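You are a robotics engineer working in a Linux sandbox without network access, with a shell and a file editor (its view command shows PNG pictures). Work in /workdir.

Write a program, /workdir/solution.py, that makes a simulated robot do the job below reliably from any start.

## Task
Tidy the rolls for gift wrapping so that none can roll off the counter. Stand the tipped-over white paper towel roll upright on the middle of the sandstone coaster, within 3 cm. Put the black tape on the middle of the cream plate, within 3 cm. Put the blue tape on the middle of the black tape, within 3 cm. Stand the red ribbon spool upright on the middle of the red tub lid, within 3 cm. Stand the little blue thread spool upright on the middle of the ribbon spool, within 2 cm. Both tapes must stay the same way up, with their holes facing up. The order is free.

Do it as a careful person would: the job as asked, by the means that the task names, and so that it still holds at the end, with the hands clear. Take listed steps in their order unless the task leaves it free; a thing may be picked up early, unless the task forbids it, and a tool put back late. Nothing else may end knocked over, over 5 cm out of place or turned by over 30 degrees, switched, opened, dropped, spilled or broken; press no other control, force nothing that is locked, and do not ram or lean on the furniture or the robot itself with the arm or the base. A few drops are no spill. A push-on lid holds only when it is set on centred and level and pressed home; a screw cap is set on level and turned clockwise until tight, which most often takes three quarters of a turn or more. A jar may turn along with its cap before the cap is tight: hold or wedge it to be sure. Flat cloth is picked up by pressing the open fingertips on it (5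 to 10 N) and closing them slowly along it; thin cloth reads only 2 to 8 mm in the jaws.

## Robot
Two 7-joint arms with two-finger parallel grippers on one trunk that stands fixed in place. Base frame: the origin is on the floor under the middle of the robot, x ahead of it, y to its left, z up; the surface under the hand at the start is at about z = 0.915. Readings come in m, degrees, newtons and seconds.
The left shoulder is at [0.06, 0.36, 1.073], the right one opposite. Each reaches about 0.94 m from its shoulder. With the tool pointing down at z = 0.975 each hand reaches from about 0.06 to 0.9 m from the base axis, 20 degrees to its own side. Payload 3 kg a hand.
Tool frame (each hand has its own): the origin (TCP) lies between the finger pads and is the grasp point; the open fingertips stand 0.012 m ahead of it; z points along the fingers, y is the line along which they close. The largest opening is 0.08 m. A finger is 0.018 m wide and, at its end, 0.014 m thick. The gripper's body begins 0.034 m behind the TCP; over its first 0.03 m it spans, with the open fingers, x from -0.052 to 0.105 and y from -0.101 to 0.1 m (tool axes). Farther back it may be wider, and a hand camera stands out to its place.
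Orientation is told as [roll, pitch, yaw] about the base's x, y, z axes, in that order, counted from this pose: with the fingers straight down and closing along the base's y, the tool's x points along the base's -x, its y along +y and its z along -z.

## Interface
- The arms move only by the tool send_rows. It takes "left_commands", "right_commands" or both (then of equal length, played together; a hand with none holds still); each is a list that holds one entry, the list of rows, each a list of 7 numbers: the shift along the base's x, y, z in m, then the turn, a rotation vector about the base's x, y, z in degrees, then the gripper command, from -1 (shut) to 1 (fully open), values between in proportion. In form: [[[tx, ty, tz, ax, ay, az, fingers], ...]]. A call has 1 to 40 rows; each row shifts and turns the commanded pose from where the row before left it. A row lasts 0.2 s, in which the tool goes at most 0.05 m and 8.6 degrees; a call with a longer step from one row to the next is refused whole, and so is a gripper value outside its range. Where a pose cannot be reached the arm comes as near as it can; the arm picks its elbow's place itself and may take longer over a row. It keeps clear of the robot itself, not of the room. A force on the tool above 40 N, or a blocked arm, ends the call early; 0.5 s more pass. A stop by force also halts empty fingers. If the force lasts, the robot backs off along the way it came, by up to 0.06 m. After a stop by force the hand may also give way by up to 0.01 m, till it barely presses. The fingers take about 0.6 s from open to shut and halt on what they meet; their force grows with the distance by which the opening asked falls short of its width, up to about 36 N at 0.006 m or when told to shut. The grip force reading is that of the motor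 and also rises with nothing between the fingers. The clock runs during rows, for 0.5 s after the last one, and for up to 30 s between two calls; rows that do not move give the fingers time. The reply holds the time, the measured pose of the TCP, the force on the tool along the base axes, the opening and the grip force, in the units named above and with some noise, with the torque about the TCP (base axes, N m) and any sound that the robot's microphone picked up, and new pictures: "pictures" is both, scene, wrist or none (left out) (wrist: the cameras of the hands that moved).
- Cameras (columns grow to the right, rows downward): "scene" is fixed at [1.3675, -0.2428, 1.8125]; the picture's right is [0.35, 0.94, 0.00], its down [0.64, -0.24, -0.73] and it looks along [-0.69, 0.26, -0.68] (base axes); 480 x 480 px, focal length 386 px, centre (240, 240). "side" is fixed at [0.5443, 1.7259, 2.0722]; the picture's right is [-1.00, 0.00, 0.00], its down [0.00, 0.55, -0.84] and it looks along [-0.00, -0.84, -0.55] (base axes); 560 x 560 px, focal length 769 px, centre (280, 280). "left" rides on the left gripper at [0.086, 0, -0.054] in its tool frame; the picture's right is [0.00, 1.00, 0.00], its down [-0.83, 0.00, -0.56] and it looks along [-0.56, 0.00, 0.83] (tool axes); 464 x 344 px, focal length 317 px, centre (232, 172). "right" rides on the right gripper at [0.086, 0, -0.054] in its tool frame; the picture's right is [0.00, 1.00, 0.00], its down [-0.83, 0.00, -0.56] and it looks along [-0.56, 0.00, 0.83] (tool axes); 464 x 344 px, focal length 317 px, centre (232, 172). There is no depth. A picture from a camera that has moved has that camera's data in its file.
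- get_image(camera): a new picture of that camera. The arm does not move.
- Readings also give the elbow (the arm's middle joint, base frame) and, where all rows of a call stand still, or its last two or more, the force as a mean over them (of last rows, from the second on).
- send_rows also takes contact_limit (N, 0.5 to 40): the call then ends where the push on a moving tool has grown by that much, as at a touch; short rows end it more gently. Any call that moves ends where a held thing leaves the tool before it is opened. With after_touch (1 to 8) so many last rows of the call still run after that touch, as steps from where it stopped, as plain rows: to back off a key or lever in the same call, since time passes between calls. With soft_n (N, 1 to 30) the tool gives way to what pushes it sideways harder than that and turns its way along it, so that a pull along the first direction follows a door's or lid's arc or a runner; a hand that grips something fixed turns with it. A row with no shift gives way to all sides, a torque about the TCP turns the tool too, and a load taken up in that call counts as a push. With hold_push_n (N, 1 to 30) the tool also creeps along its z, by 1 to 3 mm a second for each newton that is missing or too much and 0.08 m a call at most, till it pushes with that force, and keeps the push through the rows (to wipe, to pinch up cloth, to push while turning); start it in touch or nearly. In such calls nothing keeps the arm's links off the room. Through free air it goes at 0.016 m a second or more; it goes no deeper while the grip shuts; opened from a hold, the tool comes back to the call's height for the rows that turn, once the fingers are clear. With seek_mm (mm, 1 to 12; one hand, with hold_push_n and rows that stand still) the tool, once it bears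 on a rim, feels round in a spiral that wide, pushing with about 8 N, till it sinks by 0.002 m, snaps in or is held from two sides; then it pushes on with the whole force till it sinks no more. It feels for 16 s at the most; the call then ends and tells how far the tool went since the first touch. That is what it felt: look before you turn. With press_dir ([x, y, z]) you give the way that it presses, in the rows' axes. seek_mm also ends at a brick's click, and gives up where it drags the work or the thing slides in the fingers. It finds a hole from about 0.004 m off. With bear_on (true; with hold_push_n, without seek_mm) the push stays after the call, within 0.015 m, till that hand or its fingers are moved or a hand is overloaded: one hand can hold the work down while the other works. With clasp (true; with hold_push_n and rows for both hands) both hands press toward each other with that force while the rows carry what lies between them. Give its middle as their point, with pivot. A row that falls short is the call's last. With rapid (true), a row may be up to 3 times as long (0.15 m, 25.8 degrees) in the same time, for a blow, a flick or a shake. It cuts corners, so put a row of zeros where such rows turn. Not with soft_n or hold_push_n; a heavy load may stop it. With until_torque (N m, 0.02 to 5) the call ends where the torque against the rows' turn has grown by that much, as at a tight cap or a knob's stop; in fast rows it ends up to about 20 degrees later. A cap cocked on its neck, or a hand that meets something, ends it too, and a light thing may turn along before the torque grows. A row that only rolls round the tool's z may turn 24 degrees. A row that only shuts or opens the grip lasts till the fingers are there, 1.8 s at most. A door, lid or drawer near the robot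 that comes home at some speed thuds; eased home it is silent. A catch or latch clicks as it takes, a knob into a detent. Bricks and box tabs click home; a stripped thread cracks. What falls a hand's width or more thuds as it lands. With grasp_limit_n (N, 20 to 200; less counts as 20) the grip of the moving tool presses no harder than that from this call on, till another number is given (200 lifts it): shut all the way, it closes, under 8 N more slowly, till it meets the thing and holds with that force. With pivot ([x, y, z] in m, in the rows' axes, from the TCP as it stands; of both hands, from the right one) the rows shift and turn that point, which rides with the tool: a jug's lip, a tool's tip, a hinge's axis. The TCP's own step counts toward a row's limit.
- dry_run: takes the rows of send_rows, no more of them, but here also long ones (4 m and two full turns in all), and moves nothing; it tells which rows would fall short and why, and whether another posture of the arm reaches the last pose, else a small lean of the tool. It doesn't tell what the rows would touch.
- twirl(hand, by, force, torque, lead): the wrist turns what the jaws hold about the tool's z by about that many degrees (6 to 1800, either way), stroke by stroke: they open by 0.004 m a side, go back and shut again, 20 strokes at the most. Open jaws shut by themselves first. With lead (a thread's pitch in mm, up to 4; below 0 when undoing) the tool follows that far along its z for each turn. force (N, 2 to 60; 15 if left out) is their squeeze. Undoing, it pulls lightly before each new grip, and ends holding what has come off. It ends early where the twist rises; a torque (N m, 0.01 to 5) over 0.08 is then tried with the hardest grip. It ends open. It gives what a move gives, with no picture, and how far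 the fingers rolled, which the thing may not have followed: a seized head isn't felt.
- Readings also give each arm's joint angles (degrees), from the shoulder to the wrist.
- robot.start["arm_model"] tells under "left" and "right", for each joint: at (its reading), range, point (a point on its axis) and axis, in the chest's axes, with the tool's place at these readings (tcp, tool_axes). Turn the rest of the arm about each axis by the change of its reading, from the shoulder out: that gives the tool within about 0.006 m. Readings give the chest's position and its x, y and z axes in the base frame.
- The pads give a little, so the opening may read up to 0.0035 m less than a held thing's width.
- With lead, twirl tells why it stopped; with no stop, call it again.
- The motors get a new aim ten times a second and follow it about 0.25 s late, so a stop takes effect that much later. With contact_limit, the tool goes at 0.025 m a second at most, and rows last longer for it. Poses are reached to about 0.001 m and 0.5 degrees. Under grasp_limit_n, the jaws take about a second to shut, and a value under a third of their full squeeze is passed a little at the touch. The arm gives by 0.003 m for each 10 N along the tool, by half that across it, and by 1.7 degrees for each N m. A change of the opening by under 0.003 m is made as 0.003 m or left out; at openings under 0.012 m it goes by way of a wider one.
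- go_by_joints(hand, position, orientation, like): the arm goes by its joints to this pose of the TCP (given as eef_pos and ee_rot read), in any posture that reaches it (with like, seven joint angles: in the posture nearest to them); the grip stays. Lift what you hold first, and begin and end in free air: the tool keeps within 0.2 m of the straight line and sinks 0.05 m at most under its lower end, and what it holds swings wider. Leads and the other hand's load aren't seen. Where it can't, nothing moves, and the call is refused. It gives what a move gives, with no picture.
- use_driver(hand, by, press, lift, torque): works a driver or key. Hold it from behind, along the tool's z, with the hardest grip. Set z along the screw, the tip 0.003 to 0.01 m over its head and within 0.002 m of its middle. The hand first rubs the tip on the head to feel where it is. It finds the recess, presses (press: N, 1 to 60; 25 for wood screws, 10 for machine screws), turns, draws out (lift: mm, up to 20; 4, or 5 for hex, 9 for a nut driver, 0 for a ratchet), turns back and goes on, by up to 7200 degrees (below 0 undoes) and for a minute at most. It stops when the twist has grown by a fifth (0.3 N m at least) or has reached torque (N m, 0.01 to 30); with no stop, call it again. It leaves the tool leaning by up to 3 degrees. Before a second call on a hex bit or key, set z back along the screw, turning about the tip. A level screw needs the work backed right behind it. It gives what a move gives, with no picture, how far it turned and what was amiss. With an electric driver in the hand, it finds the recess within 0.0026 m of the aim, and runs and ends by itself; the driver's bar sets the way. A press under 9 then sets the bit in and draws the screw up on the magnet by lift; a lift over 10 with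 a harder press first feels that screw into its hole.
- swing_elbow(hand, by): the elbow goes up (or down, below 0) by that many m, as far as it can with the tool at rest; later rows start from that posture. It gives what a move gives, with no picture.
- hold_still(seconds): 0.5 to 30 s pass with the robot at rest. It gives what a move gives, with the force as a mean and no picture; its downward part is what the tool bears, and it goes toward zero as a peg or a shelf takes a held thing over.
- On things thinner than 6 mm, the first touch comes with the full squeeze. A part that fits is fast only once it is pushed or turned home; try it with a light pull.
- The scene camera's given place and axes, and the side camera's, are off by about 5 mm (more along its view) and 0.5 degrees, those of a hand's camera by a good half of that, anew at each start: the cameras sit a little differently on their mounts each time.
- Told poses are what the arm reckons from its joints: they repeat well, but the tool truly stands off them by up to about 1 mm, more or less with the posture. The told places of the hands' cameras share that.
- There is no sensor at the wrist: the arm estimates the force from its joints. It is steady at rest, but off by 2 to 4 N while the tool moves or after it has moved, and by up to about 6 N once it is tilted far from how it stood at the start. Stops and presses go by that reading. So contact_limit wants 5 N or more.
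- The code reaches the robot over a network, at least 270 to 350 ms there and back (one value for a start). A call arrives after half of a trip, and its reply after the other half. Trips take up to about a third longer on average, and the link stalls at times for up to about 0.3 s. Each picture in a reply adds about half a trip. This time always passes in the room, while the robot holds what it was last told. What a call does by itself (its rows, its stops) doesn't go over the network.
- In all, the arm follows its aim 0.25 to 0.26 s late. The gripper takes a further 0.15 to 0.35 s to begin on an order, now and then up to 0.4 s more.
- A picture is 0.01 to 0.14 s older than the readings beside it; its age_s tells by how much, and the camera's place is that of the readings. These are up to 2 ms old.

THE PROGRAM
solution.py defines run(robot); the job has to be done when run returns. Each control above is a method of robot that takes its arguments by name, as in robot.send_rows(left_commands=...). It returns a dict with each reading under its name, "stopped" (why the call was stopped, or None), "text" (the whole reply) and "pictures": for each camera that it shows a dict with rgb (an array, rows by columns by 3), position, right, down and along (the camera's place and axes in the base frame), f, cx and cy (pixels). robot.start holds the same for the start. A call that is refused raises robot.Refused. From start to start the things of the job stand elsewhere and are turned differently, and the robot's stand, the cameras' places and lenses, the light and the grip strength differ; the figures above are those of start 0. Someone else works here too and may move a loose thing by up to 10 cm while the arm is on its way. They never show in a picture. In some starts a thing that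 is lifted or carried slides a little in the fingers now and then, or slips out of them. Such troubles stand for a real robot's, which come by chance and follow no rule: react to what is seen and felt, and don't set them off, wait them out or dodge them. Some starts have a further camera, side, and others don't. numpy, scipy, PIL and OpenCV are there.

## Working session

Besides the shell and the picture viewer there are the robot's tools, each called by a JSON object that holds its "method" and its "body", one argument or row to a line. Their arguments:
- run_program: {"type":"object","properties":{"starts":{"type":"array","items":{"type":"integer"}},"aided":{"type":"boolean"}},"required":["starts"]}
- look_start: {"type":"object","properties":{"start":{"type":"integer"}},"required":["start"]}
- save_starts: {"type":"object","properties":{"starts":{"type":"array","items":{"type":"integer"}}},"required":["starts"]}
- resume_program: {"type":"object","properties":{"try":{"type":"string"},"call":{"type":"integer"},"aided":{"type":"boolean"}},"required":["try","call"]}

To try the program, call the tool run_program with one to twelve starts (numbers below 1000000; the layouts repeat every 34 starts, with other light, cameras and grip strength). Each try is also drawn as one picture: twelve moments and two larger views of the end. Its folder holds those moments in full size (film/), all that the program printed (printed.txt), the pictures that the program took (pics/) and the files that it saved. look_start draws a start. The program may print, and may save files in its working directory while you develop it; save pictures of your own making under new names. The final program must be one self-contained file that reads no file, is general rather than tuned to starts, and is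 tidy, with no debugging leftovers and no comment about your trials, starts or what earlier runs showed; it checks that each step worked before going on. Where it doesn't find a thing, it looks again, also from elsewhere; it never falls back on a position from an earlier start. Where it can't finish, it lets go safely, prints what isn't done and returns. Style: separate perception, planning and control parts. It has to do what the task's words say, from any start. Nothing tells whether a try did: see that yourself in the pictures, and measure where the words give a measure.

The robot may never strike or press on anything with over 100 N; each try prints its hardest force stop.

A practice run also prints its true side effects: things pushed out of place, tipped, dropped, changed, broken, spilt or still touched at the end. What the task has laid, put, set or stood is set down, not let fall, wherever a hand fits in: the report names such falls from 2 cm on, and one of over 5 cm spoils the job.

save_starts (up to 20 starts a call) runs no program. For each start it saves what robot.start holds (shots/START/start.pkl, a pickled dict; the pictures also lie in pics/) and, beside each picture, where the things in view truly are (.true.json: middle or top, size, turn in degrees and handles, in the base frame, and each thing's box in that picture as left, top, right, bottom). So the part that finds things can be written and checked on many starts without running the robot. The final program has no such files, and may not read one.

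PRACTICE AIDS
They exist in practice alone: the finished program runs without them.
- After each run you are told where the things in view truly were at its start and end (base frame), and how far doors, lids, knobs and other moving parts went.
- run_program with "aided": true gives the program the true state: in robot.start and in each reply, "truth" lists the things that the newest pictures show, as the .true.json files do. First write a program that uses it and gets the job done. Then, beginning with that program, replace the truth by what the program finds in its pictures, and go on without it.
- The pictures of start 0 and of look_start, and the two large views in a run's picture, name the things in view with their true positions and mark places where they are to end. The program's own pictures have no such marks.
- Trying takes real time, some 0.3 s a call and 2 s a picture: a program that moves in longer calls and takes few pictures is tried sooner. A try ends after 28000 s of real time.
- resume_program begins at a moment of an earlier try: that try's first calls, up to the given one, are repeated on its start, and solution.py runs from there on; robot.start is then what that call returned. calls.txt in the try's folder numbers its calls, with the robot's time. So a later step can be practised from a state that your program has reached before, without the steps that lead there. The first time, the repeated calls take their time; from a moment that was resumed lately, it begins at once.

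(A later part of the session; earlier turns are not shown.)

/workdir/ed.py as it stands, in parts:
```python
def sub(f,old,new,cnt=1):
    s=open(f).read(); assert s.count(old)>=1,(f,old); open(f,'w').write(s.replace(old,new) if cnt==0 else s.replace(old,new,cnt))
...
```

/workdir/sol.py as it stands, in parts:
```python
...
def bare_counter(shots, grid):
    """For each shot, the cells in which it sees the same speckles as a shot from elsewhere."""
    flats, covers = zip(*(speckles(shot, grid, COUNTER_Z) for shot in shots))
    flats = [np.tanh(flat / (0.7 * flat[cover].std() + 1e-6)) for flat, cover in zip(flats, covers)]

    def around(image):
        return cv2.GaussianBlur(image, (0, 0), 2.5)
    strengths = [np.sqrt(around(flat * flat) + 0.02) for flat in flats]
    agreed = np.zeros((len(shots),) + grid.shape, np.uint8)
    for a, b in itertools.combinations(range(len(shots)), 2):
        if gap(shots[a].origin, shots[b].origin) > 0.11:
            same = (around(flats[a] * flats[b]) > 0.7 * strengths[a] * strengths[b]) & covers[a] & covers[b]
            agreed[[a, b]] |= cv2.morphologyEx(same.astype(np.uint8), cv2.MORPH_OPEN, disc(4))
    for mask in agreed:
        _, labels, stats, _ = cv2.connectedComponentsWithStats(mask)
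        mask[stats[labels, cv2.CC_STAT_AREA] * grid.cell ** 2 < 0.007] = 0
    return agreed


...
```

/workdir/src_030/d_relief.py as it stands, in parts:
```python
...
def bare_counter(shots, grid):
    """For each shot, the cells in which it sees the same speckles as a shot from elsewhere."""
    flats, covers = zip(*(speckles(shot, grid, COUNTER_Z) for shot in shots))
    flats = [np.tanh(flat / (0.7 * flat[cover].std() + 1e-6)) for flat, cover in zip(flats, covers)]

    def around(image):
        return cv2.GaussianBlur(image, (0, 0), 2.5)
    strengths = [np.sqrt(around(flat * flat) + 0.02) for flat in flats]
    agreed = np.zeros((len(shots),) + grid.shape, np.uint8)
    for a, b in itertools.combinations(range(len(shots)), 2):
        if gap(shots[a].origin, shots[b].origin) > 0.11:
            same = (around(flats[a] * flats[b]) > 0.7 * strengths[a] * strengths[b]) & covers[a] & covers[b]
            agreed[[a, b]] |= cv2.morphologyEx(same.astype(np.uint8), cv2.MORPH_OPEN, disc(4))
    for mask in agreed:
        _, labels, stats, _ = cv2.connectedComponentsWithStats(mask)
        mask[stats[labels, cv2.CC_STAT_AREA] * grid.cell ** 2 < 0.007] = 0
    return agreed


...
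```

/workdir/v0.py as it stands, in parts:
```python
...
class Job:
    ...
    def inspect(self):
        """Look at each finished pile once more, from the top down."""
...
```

```bash
cd /workdir && cat src/f_plan.py
```

```text
# ======================================================================================
# Planning: grasps, set-downs, routes and viewpoints
# ======================================================================================

YAWS = [turn(UP, yaw) for yaw in range(0, 360, 15)]
USUAL_WAYS = 8.    # what two plain routes cost
TIGHT = 55.        # what a grasp costs that may brush against something
TOP_DOWN = 14.     # what it costs to stand the roll on its top
REGRASP = 10.      # what it costs to take a thing a second time
LIFT = 0.05
SAG = 0.033        # how far a load can slide down in the jaws and still hang in them


@dataclass(frozen=True, eq=False)
class Grasp:
    """A pose in which the jaws can shut on a thing, and from how far back they look at it first.

    At full `stretch` of the arm, the lift has to retrace the way in which the hand came.
    """
    pose: Pose
    cost: float
    look_from: float = 0.10
    pause_at: float = 0.045
    stretch: float = 0.

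    def back(self, by):
        return backed(self.pose, by)

    def lifted(self):
        return self.pose.shifted(LIFT * (UP - self.stretch * self.pose.R[:, 2] * [1, 1, 0]))

    def following(self, before, after):
        """The same grasp on a thing that has shifted or, lying, has turned a little."""
        angle = (bearing(after.axis) - bearing(before.axis) + 90) % 180 - 90 if before.lean > 55 else 0.
        spin = turn(UP, angle)
        place = after.centre + spin @ (self.pose.p - before.centre)
        return replace(self, pose=Pose(place, spin @ self.pose.R))


def clear_opening(kind):
    """How wide the jaws open to come to a thing or to leave it."""
    return 0.054 if kind.core else min(FULL_OPENING, 2 * kind.radius + 0.03)


def backed(pose, by):
    """Drawn back along the fingers, but never downward."""
    x, y, z = -by * pose.R[:, 2]
    return pose.shifted([x, y, max(z, 0.)])


def likeness(a, b):
    """How nearly the palm takes up the same room in two poses, from 0 to 1."""
    first, second = (pose.to_base([[0, -0.1, -0.06], [0, 0.1, -0.06]]) for pose in (a, b))
    return max(0., 1 - min(np.linalg.norm(first - second), np.linalg.norm(first - second[::-1])) / 0.12)


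def tool_axes(closing, down, tilt):
    """Axes that close along one direction and point along another, tilted to raise the camera."""
    return np.c_[np.cross(closing, down), closing, down] @ turn([0, 1, 0], tilt)


def grasps_of(thing, shoulder):
    """A tape is pinched by its wall; the spools and the roll are taken across their bodies."""
    kind = thing.kind
    axis = thing.axis * (1 if thing.axis[2] >= 0 else -1)
    if thing.lean < (30 if kind is ROLL else 55):
        a, b = across(axis)
        rays = [np.cos(angle) * a + np.sin(angle) * b for angle in np.radians(range(0, 360, 20))]
        if kind.core:
            grip = thing.centre + axis * 0.005
            return [Grasp(Pose(grip + ray * (kind.radius - 0.0095), tool_axes(side * ray, -axis, tilt)),
                          abs(tilt) / 12)
                    for ray in rays for side in (-1, 1) for tilt in (-15, 0, 20)]
        # A spool's end would catch on the pads' upper edge if it were taken less deeply.
        grip = thing.centre + axis * (kind.height / 2 - 0.022 if kind is ROLL else 0.0025)
        return [Grasp(Pose(grip, tool_axes(ray, -axis, tilt)), abs(tilt) / 25)
                for ray in rays for tilt in (-20, -10, 0, 12, 24, 34) + (44,) * (kind is THREAD)]
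    if kind.core:
        return []
    closing = unit(np.cross(axis, UP))
    down = np.cross(axis, closing)
    if kind is ROLL:
        grasps = []
        for side, tilt, along in itertools.product((-1, 1), range(-12, 13, 6), np.linspace(-0.1, 0.1, 11)):
            short = 0.006 + 0.01 * np.radians(abs(tilt))  # keeps the palm off the roll
            pose = Pose(thing.centre + along * axis - short * down, tool_axes(side * closing, down, tilt))
            stretch = ramp(gap(pose.p, shoulder), 0.78, 0.84)
            cost = abs(tilt) / 12 + (along / 0.03) ** 2 + 20 * (abs(along) > 0.09)
            grasps.append(Grasp(pose, cost, 0.17 - 0.09 * stretch, 0.06, stretch))
        return grasps
    turns = [(tool_axes(side * closing, down, tilt), along) for side in (-1, 1)
             for tilt in (-34, -28, -20, -10, 20, 35, 45) for along in (-0.006, 0, 0.006)]
    turns += [(tool_axes(side * axis, down, tilt), 0) for side in (-1, 1) for tilt in (-20, 0, 20, 35)]
    return [Grasp(Pose(thing.centre + along * axis - 0.22 * kind.radius * R[:, 2], R), abs(along) / 0.002,
                  0.10, 0.03 + kind.radius) for R, along in turns]


def hooks_of(tape):
    """Paths on which the shut fingers dip into a tape's hole, draw it along the counter and leave it."""
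    paths = []
    for angle, side, tilt in itertools.product(range(0, 360, 15), (-1, 1), (-22, 0, 25, 38)):
        ray = heading(angle)
        R = tool_axes(side * np.cross(UP, ray), -UP, tilt)
        inside = Pose(tape.seat + ray * (tape.kind.core - 0.022) + 0.005 * R[:, 2], R)
        if R[:, 2] @ ray < 0.01:
            out = inside.shifted(0.08 * ray)
            paths.append([backed(inside, 0.06), inside, out, backed(out, 0.06)])
    return paths


def cheapest(costs, sorts, count, alike):
    """The indices of so many of the cheapest options that are not barred, few of them of one sort."""
    kept, taken = [], collections.Counter()
    for k in np.argsort(costs):
        taken[sorts[k]] += 1
        if costs[k] < BARRED and taken[sorts[k]] <= alike:
            kept.append(k)
    return kept[:count]


def rested_on(pose, load, seat, axis=None):
    """The pose in which the load rests on the seat, with its axis turned the shortest way.

    Unless an axis is given, the load stands or lies, whichever it is nearer to.
    """
    now = pose.R @ load.axis
    if axis is None:
        axis = unit(now * (UP if load.out_of_tool(pose).lean < 55 else 1 - UP))
    lever = np.cross(now, axis)
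    R = turn(unit(lever), np.degrees(np.arctan2(np.linalg.norm(lever), now @ axis))) @ pose.R
    return Pose(seat + UP * replace(load, axis=axis).half_height - R @ load.centre, R)


def set_downs(pose, load, seat, as_it_is=False):
    """The poses in which a load can be let go: upright, or else lying if it lies in the jaws."""
    axes = [None] if as_it_is or load.out_of_tool(pose).lean < 55 else [UP, -UP]
    options = [rested_on(pose, load, seat, axis) for axis in axes]
    return [Pose(seat + spin @ (option.p - seat), spin @ option.R)
            for option in options if option.R[2, 2] < 0.335 for spin in YAWS]


def ways_between(start, goal, laden):
    """Paths that rise, pass a waypoint and come down again. With a load they may also rise late."""
    shift, swing = start.step_to(goal)
    angle, aside = np.linalg.norm(swing), np.cross(UP, unit(shift * [1, 1, 0]))
    turned = [angle / 2] + ([angle / 2 - 180] + [0.] * laden) * int(angle > 50)
    late = 1 - 0.22 / (gap(start.p, goal.p) + 1e-6)
    parts = (0.5, late) if laden and shift[2] > 0.03 and late > 0.3 else (0.5,)
    low, high = sorted((start.p[2], goal.p[2]))
    paths = []
    for floor, rise, detour, by, part in itertools.product(
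            (low, high), (0., 0.04, 0.09, 0.15, 0.22, 0.3), (0., -0.1, 0.1, -0.22, 0.22), turned, parts):
        level = floor + rise
        first, last = (pose.at_height(max(level, pose.p[2])) for pose in (start, goal))
        middle = start.p + part * shift + detour * aside
        middle[2] = level if laden else (first.p[2] + last.p[2]) / 2
        firsts = [first] + [start.shifted(UP * 0.03)] * int(laden and level > start.p[2] + 0.08)
        waypoint = Pose(middle, turn(unit(swing), by) @ start.R)
        lasts = [last] + [goal.shifted(0.15 * unit((middle - goal.p) * [1, 1, 0]))] * int(
            laden and level < goal.p[2] - 0.03 and gap(middle, goal.p) > 0.18)
        paths += [[start, first, waypoint, last, goal] for first in firsts for last in lasts]
    return paths


def facing(hand, point):
    """Poses high over the counter in which this hand's camera looks at the point."""
    for x, y, z in itertools.product(np.arange(0.28, 0.9, 0.12), np.arange(-0.16, 0.72, 0.12), (1.36, 1.48)):
        eye = np.array([x, SIDE[hand] * y, z])
        ray = unit(point - eye)
        for roll in range(0, 360, 60):
            R = tool_axes(turn(ray, roll) @ unit(np.cross(UP, ray) + [0, 1e-6, 0]), ray, CAMERA_LEAN)
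            if R[2, 2] < -0.75 and np.linalg.norm(point - eye) < 0.9:
                yield Pose(eye - R @ CAMERA_PLACE, R)


def surface(load):
    """Points on a held thing, in the tool frame."""
    rims = load.rims(count=8)
    parts = np.linspace(0, 1, 2 + int(load.kind.height / 0.06))
    return np.concatenate([rims[:8] + part * (rims[8:] - rims[:8]) for part in parts])


def along_paths(paths, steps):
    """Places and tool axes along paths (equally long lists of poses), so many for each leg."""
    P = np.array([[pose.p for pose in path] for path in paths])
    R = np.array([[pose.R for pose in path] for path in paths])
    places, turns = [], []
    for leg, count in enumerate(steps):
        swing = Rotation.from_matrix(R[:, leg + 1] @ R[:, leg].swapaxes(1, 2)).as_rotvec()
        for part in np.arange(1, count + 1) / count:
            places.append(P[:, leg] + part * (P[:, leg + 1] - P[:, leg]))
            turns.append(Rotation.from_rotvec(part * swing).as_matrix() @ R[:, leg])
    return np.stack(places, axis=1), np.stack(turns, axis=1)


@dataclass(frozen=True, eq=False)
class Plan:
    """How one hand takes a thing and where it lets go of it."""
    cost: float
    hand: str
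    grasp: Grasp
    release: Pose


class Planner:
    """Chooses among ways to move by playing them through on the arms' models."""

    def __init__(self, rig, clutter, things):
        self.rig, self.clutter, self.things = rig, clutter, things
        self.failed_grasps = []

    def crowding(self, hand, points, radii, ignore=()):
        """The cost of having these balls (any shape by balls by 3) near to anything."""
        room = self.clutter.distance(points) - radii
        cost = closeness(room, 0.035, 6, -0.022) + 3000 * np.clip(0.006 - room.min(axis=-1), 0, 0.03)
        cost += closeness(points[..., 2] - COUNTER_Z - radii, 0.012, 1, -0.001)
        gaps = [(distance_from(thing, points) - radii).min(axis=-1)
                for thing in [*self.things.values(), self.rig.held(other(hand))]
                if thing and thing.kind not in ignore]
        cost += closeness(np.stack(gaps, axis=-1), 0.025, 5, -0.002) if gaps else 0
        return cost + near_arm(points, radii, *self.rig.balls(other(hand)))

    def danger_below(self, points, goal):
        """How bad it would be if a load slipped here: over clutter, other things or the edge."""
        over_edge = ramp(self.clutter.relief.front - points[..., 0], -0.02, 0.02)
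        danger = (self.clutter.height(points) > 0.03) + 2 * over_edge
        for thing in self.things.values():
            if gap(thing.centre, goal) > thing.kind.radius:
                danger += distance_from(thing, points * [1, 1, 0] + UP * thing.centre[2]) < 0.01
        return danger

    def floor_under(self, thing):
        """The height of the highest seat under the thing's middle."""
        return max((base.seat[2] for base in self.things.values()
                    if base.kind is not thing.kind and gap(base.centre, thing.centre) < base.kind.radius),
                   default=COUNTER_Z)

    def posture_cost(self, hand, q, opening, ignore=()):
        """The cost of the arm's being in these postures (any shape by 7)."""
        arm, flat = self.rig.arms[hand], q.reshape(-1, 7)
        parts = [self.crowding(hand, *arm.balls(part, opening), ignore)
                 for part in np.array_split(flat, len(flat) // 1500 + 1)]
        return np.concatenate(parts).reshape(q.shape[:-1]) + arm.strain(q)

    def reach(self, hand, q, paths, steps, checked, opening, ignore=()):
        """The end postures of paths, and their cost by the last `checked` steps.

        The way there is left to `route`, which may also turn the wrist the other way round.
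        """
        arm = self.rig.arms[hand]
        start = np.broadcast_to(q, (len(paths), 7))
        postures, misses = arm.follow(start, *along_paths(paths, steps))
        low, high = arm.limits[6]
        rolled = postures[:, -checked:].copy()
        rolled[..., 6] -= 2 * np.pi * np.round((rolled[:, -1:, 6] - (low + high) / 2) / (2 * np.pi))
        postures[..., 6] = (low + high) / 2
        cost = (np.minimum(0.5 * arm.strain(postures).max(axis=1), 25)
                + BARRED * (misses[:, -checked:].max(axis=1) > 0.003)
                + 0.4 * np.linalg.norm(rolled[:, -1] - start, axis=1))
        hopeful = cost < max(BARRED / 2, cost.min() + 1)
        cost[hopeful] += self.posture_cost(hand, rolled[hopeful], opening, ignore).max(axis=1)
        cost[~hopeful] += BARRED
        return rolled, cost

    def route(self, hand, goal, opening, load=None, start=None, q=None):
        """The cheapest way to a pose: (cost, waypoints, end posture). A load is carried low."""
        start = start or self.rig.pose(hand)
        q = self.rig.posture(hand) if q is None else q
        paths, ignore = ways_between(start, goal, bool(load)), (load.kind,) if load else ()
        places, turns = along_paths([[start] + path for path in paths], (1, 3, 9, 9, 3))
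        postures, misses = self.rig.arms[hand].follow(np.tile(q, (len(paths), 1)), places, turns)
        costs = self.posture_cost(hand, postures, opening, ignore)
        lengths = np.linalg.norm(np.diff(places, axis=1), axis=2)
        total = 2 * lengths.sum(axis=1) + 0.3 * np.linalg.norm(np.diff(postures, axis=1), axis=2).sum(axis=1)
        if load:
            points = places[:, :, None] + surface(load) @ turns.swapaxes(2, 3)
            costs += self.crowding(hand, points, 0.003, ignore)
            costs += np.minimum(self.crowding(hand, points - SAG * UP, 0, ignore), 30)
            danger = self.danger_below(points, goal.to_base(load.centre))
            fall = points[..., 2].min(axis=2) - COUNTER_Z + 0.15 * (danger.max(axis=2) + danger.mean(axis=2))
            total += 40 * np.sum(fall[:, 1:] * (lengths + 0.005), axis=1)
        # Where the hand is now cannot be helped: at first, only what gets worse counts.
        costs = np.maximum(costs - costs[:, :1] * np.interp(np.arange(costs.shape[1]), (7, 9), (1, 0)), 0)
        costs += BARRED * (misses > 0.006)
        total += costs.max(axis=1) + costs.mean(axis=1)
        best = np.argmin(total)
        return total[best], paths[best][1:], postures[best, -1]

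    def retreat(self, hand, by):
        """Where an empty hand can draw back to by about this much, or None."""
        pose = self.rig.pose(hand)
        inward = unit(self.rig.arms[hand].shoulder - pose.p)
        goals = [backed(pose, by), backed(pose, by / 2).shifted(UP * by), pose.shifted(UP * by),
                 pose.shifted((UP / 2 + inward) * by)]
        _, costs = self.reach(hand, self.rig.posture(hand), [[pose, goal] for goal in goals], (2,), 2,
                              self.rig.opening(hand))
        return goals[np.argmin(costs + [0, 2, 4, 3])] if costs.min() < BARRED else None

    def releases(self, hand, grips, seat, opening, as_it_is):
        """For (pose, posture, load) in `grips`, rows of (cost, index of the grip, release)."""
        options = [(index, release) for index, (pose, _, load) in enumerate(grips)
                   for release in set_downs(pose, load, seat, as_it_is)]
        if not options:
            return []
        paths = [[grips[index][0], release.shifted(UP * LIFT), release, backed(release, 0.08)]
                 for index, release in options]
        starts = np.array([grips[index][1] for index, _ in options])
        _, costs = self.reach(hand, starts, paths, (8, 1, 2), 4, opening, (grips[0][2].kind,))
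        if grips[0][2].kind is ROLL:
            costs += [TOP_DOWN * (release.R[2] @ grips[index][2].axis < -0.5) for index, release in options]
        return [(cost, *option) for cost, option in zip(costs, options)]

    def best_release(self, hand, seat, as_it_is=False):
        """Where to let go of what the hand holds: (cost, release, waypoints to just above it)."""
        load = self.rig.loads[hand]
        options = self.releases(hand, [(self.rig.pose(hand), self.rig.posture(hand), load)], seat,
                                clear_opening(load.kind), as_it_is)
        tried = [(2 * BARRED, None, None)]
        for cost, _, release in sorted(options, key=lambda option: option[0])[:5]:
            way_cost, way, _ = self.route(hand, release.shifted(UP * LIFT), self.rig.opening(hand), load)
            tried.append((cost + way_cost, release, way))
        return min(tried, key=lambda option: option[0])

    def plans(self, hand, thing, seat, as_it_is):
        """This hand's pairs of a grasp and a release, costed without the ways to and between them."""
        grasps = grasps_of(thing, self.rig.arms[hand].shoulder)
        if not grasps:
            return
        start, q, opening = self.rig.pose(hand), self.rig.posture(hand), clear_opening(thing.kind)
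        paths = [[start, grasp.back(grasp.look_from), grasp.back(grasp.pause_at), grasp.pose, grasp.lifted()]
                 for grasp in grasps]
        postures, costs = self.reach(hand, q, paths, (10, 1, 1, 1), 4, opening, (thing.kind,))
        failed = [pose for place, pose in self.failed_grasps if gap(place, thing.centre) < 0.02]
        costs += [grasp.cost + 80 * sum(likeness(grasp.pose, pose) for pose in failed) for grasp in grasps]
        loads = [thing.into_tool(grasp.pose) for grasp in grasps]
        holds = [tuple(np.round(np.r_[load.centre, load.axis], 3)) for load in loads]
        kept = cheapest(costs, holds, 60, 9)
        grips = [(paths[k][-1], postures[k, -1], loads[k]) for k in kept]
        for cost, index, release in self.releases(hand, grips, seat, opening, as_it_is):
            grasp = replace(grasps[kept[index]], cost=costs[kept[index]])
            top_heavy = max(0., seat[2] + thing.kind.height / 2 - release.p[2]) / 0.01
            yield Plan(cost + grasp.cost + top_heavy, hand, grasp, release)

    def transfer(self, thing, seat, as_it_is=False):
        """The best plan for taking a thing and standing it on the seat, or None."""
        options = [plan for hand in HANDS for plan in self.plans(hand, thing, seat, as_it_is)]
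        best, least = None, BARRED
        for k in cheapest([plan.cost for plan in options], [plan.grasp for plan in options], 10, 2):
            plan = options[k]
            if plan.cost + USUAL_WAYS < least and (cost := plan.cost + self.ways_cost(plan, thing)) < least:
                best, least = replace(plan, cost=cost), cost
        return best

    def ways_cost(self, plan, thing):
        """The cost of a plan's two routes: to the thing, and with it to its place."""
        grasp, hand = plan.grasp, plan.hand
        above, raised = grasp.back(grasp.look_from), grasp.lifted()
        cost, _, q = self.route(hand, above, clear_opening(thing.kind))
        down_and_up = along_paths([[above, grasp.pose, raised]], (3, 1))
        q = self.rig.arms[hand].follow(q[None], *down_and_up)[0][0, -1]
        opening, load = 0. if thing.kind.core else 2 * thing.kind.radius, thing.into_tool(grasp.pose)
        return cost + self.route(hand, plan.release.shifted(UP * LIFT), opening, load, raised, q)[0]

    def stopover(self, thing, seat, direct):
        """A plan and a spot for standing a lying thing up near the robot first, if that is easier."""
        if thing.lean > 55 and direct.cost > 1.5 * USUAL_WAYS + REGRASP:
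            for spot in self.free_spots(thing.kind, np.r_[0.5, seat[1], COUNTER_Z]):
                plan = self.transfer(thing, spot)
                if plan and plan.cost + REGRASP < direct.cost:
                    return plan, spot
        return None, None

    def way_out(self, tape):
        """The best hand and path for drawing a tape out of a corner, or None."""
        if not tape.kind.core or tape.lean > 10 or self.floor_under(tape) > COUNTER_Z:
            return None
        paths, options = hooks_of(tape), []
        rims = np.array([tape.rims() + path[2].p - path[1].p + 0.015 * UP for path in paths])
        for hand in HANDS:
            whole = [[self.rig.pose(hand)] + path for path in paths]
            _, costs = self.reach(hand, self.rig.posture(hand), whole, (10, 1, 2, 1), 5, 0., (tape.kind,))
            costs += 2 * self.crowding(hand, rims, 0., (tape.kind,))
            costs += BARRED * (rims[..., 0].min(axis=1) < self.clutter.relief.front)
            options.append((costs.min(), hand, paths[np.argmin(costs)]))
        cost, hand, path = min(options, key=lambda option: option[0])
        return (hand, path) if cost < 2 * TIGHT else None

    def viewpoint(self, hand, target, seen_from=()):
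        """A pose from which this hand's camera sees the target, or None.

        It leaves the other hand room to draw back, and keeps away from places tried before.
        """
        poses = list(facing(hand, target.centre))
        if not poses:
            return None
        paths = [[self.rig.pose(hand), pose] for pose in poses]
        ends, cost = self.reach(hand, self.rig.posture(hand), paths, (10,), 1, FULL_OPENING)
        cost += BARRED * (ends[:, 0, ELBOW] < np.radians(45))
        eyes = np.array([pose.to_base(CAMERA_PLACE) for pose in poses])
        rims = target.rims(count=6)
        sight = rims + np.linspace(0.12, 0.9, 16)[:, None, None] * (eyes[:, None, None] - rims)
        hidden = self.clutter.distance(sight) < -0.01
        centres, sizes = self.rig.balls(other(hand))
        cost += near_arm(*self.rig.arms[hand].balls(ends[:, 0], FULL_OPENING),
                         centres - 0.1 * self.rig.pose(other(hand)).R[:, 2], sizes)
        for centre, size in zip(centres, sizes):
            hidden |= dot(sight - centre, sight - centre) < size ** 2
        distances = np.linalg.norm(eyes - target.centre, axis=1)
        slants = np.linalg.norm((eyes - target.centre)[:, :2], axis=1) / distances
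        cost += 25 * hidden.any(axis=1).mean(axis=1) + 15 * distances + 20 * np.maximum(0, 0.35 - slants)
        for origin in seen_from:
            cost += 80 * np.maximum(0, 0.3 - np.linalg.norm(eyes - origin, axis=1))
        return next((poses[k] for k in np.argsort(cost)[:4]
                     if cost[k] < BARRED and self.route(hand, poses[k], FULL_OPENING)[0] < BARRED), None)

    def free_spots(self, kind, near):
        """A few places on the open counter where a thing can be stood for a while, best first."""
        relief = self.clutter.relief
        inland = ndimage.distance_transform_edt(ndimage.binary_closing(relief.counter)) * relief.grid.cell
        spots = relief.grid.place(np.argwhere(inland > kind.radius + 0.02))
        spots = np.c_[spots, np.full(len(spots), COUNTER_Z)]
        raised = spots + 0.02 * UP
        gaps = [distance_from(thing, raised) for thing in self.things.values() if thing.kind is not kind]
        room = np.min(gaps + [self.clutter.distance(raised) - 0.03], axis=0) - kind.radius
        cost = (np.linalg.norm(spots - near, axis=1) + 4 * np.maximum(0, 0.08 - room)
                + 2 * np.maximum(0, spots[:, 0] - 0.65) + BARRED * (room < 0.02))
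        chosen = []
        while len(chosen) < 3 and len(cost) and cost.min() < BARRED:
            chosen.append(spots[np.argmin(cost)])
            cost[np.linalg.norm(spots - chosen[-1], axis=1) < 0.12] = BARRED
        return chosen
```

```bash
cd /workdir && cat build.sh && cat > mkv.py <<'E'
s=open('sol.py').read()
old="    return agreed\n"
assert s.count(old)==1
two=s.replace(old,"    return agreed * (agreed.sum(axis=0) >= 2)\n")
open('v1.py','w').write(two)
open('v2.py','w').write(two.replace("> 0.7 * strengths[a]","> 0.75 * strengths[a]"))
open('v3.py','w').write(two.replace("> 0.7 * strengths[a]","> 0.8 * strengths[a]"))
E
sh build.sh final; python mkv.py; for v in sol v1 v2 v3; do echo $v; python gl_ev.py $v; done
```

```text
cat src/[a-z]_*.py > sol.py
if [ "$1" = dev ]; then cat sol.py dev.py > solution.py; fi
if [ "$1" = final ]; then cp sol.py solution.py; fi
sol
A [ -8.  -7.  -4.  -3. 202.] [('036/230', 202), ('019/191', -1), ('020/210', -2), ('019/173', -2), ('019/180', -3), ('018/146', -3)]
B [-13. -12.  -9.  -7.  42.] [('017/138', 41), ('013/119', -5), ('029/17', -6), ('020/207', -6), ('034/23', -6), ('013/128', -6)]
C [-58. -38. -24. -17.  -9.] [('019/170', -8), ('012/44', -11), ('013/128', -11), ('018/149', -11), ('030/222', -11), ('013/120', -13)]
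D [-58. -50. -23. -10.  -2.] [('019/170', -1), ('012/44', -3), ('013/120', -3), ('013/128', -3), ('017/130', -3), ('012/40', -3)]
false [37. 43. 52. 61. 77.] [('030/227', 77), ('031/227', 74), ('019/173', 67), ('012/57', 66), ('030/223', 65), ('019/187', 64)]
Aheight [  0. 170. 170. 180. 210.] [('018/146', 210), ('030/223', 210), ('018/149', 200), ('012/44', 190), ('018/141', 190), ('018/148', 190)]
v1
A [-8. -7. -4. -3. -2.] [('019/191', -1), ('019/173', -2), ('020/210', -2), ('012/44', -3), ('019/180', -3), ('018/146', -3)]
B [-14. -12.  -9.  -7.  42.] [('017/138', 41), ('013/119', -5), ('029/17', -6), ('020/207', -6), ('034/23', -6), ('013/128', -6)]
C [-58. -38. -24. -17.  -9.] [('019/170', -8), ('012/44', -11), ('013/128', -11), ('018/149', -11), ('030/222', -11), ('013/120', -13)]
D [-58. -50. -23. -11.  -2.] [('019/170', -1), ('012/44', -3), ('013/120', -3), ('013/128', -3), ('017/130', -3), ('037/230', -7)]
false [37. 43. 52. 61. 77.] [('030/227', 77), ('031/227', 74), ('019/173', 67), ('012/57', 66), ('030/223', 65), ('019/187', 64)]
Aheight [160. 170. 170. 180. 210.] [('018/146', 210), ('030/223', 210), ('018/149', 200), ('012/44', 190), ('018/141', 190), ('018/148', 190)]
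v2
A [-11.  -7.  -7.  -4.  -3.] [('012/46', -3), ('017/130', -3), ('017/132', -3), ('013/123', -3), ('018/148', -3), ('019/180', -3)]
B [-14. -12.  -9.  -8.  -7.] [('034/23', -6), ('019/172', -7), ('017/139', -7), ('013/117', -7), ('020/212', -7), ('029/26', -7)]
C [-48. -36. -23. -14.  -9.] [('019/170', -8), ('012/44', -11), ('015/116', -11), ('013/116', -11), ('013/128', -11), ('030/222', -11)]
D [-58. -52. -23. -12.  -3.] [('012/44', -3), ('017/130', -3), ('013/120', -6), ('019/170', -7), ('013/128', -9), ('030/222', -9)]
false [42. 47. 57. 65. 84.] [('030/227', 84), ('031/227', 83), ('019/173', 76), ('012/43', 70), ('030/223', 70), ('019/187', 69)]
Aheight [160. 170. 170. 190. 210.] [('013/121', 210), ('018/146', 210), ('018/149', 210), ('020/214', 210), ('030/223', 210), ('012/73', 200)]
v3
A [-12. -11.  -7.  -5.  -3.] [('030/216', -3), ('017/130', -3), ('017/138', -3), ('019/172', -3), ('029/26', -3), ('030/219', -3)]
B [-17. -13. -12.  -9.  -7.] [('029/26', -7), ('015/119', -7), ('020/207', -7), ('030/219', -7), ('034/23', -7), ('012/41', -8)]
C [-38. -28. -23. -14. -11.] [('012/44', -11), ('013/116', -11), ('013/126', -11), ('013/128', -11), ('015/116', -11), ('017/131', -11)]
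D [-61. -56. -23. -14.  -3.] [('012/44', -3), ('017/130', -3), ('013/120', -6), ('019/170', -7), ('013/128', -9), ('037/230', -11)]
false [ 45.  51.  62.  74. 158.] [('020/213', 158), ('031/213', 156), ('031/227', 97), ('030/227', 94), ('019/187', 92), ('019/173', 81)]
Aheight [170. 170. 180. 200. 230.] [('013/121', 230), ('034/20', 220), ('020/214', 220), ('029/20', 220), ('030/223', 210), ('012/73', 210)]
```

```bash
cd /workdir && python - <<'E'
from ed import sub
f='src/d_relief.py'
import inspect; print(inspect.getsource(sub))
E
```

```text
def sub(f,old,new,cnt=1):
    s=open(f).read(); assert s.count(old)>=1,(f,old); open(f,'w').write(s.replace(old,new) if cnt==0 else s.replace(old,new,cnt))
```

```bash
cd /workdir && python - <<'E'
from ed import sub
f='src/d_relief.py'
sub(f,"""            same = (around(flats[a] * flats[b]) > 0.7 * strengths[a] * strengths[b]) & covers[a] & covers[b]
""","""            same = (around(flats[a] * flats[b]) > 0.75 * strengths[a] * strengths[b]) & covers[a] & covers[b]
""")
sub(f,"""    for mask in agreed:
        _, labels""","""    # Small patches may have been seen through the base of a glass. Both shots have to keep a cell.
    for mask in agreed:
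        _, labels""")
sub(f,"    return agreed\n","    return agreed * (agreed.sum(axis=0) >= 2)\n")
E
sh build.sh final; awk 'length>110' solution.py; diff solution.py final_036.py; cp solution.py final_038.py; python gl_ev.py sol
```

```text
598c598
<             same = (around(flats[a] * flats[b]) > 0.75 * strengths[a] * strengths[b]) & covers[a] & covers[b]
---
>             same = (around(flats[a] * flats[b]) > 0.7 * strengths[a] * strengths[b]) & covers[a] & covers[b]
600d599
<     # Small patches may have been seen through the base of a glass. Both shots have to keep a cell.
604c603
<     return agreed * (agreed.sum(axis=0) >= 2)
---
>     return agreed
A [-11.  -7.  -7.  -4.  -3.] [('012/46', -3), ('017/130', -3), ('017/132', -3), ('013/123', -3), ('018/148', -3), ('019/180', -3)]
B [-14. -12.  -9.  -8.  -7.] [('034/23', -6), ('019/172', -7), ('017/139', -7), ('013/117', -7), ('020/212', -7), ('029/26', -7)]
C [-48. -36. -23. -14.  -9.] [('019/170', -8), ('012/44', -11), ('015/116', -11), ('013/116', -11), ('013/128', -11), ('030/222', -11)]
D [-58. -52. -23. -12.  -3.] [('012/44', -3), ('017/130', -3), ('013/120', -6), ('019/170', -7), ('013/128', -9), ('030/222', -9)]
false [42. 47. 57. 65. 84.] [('030/227', 84), ('031/227', 83), ('019/173', 76), ('012/43', 70), ('030/223', 70), ('019/187', 69)]
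Aheight [160. 170. 170. 190. 210.] [('013/121', 210), ('018/146', 210), ('018/149', 210), ('020/214', 210), ('030/223', 210), ('012/73', 200)]
```

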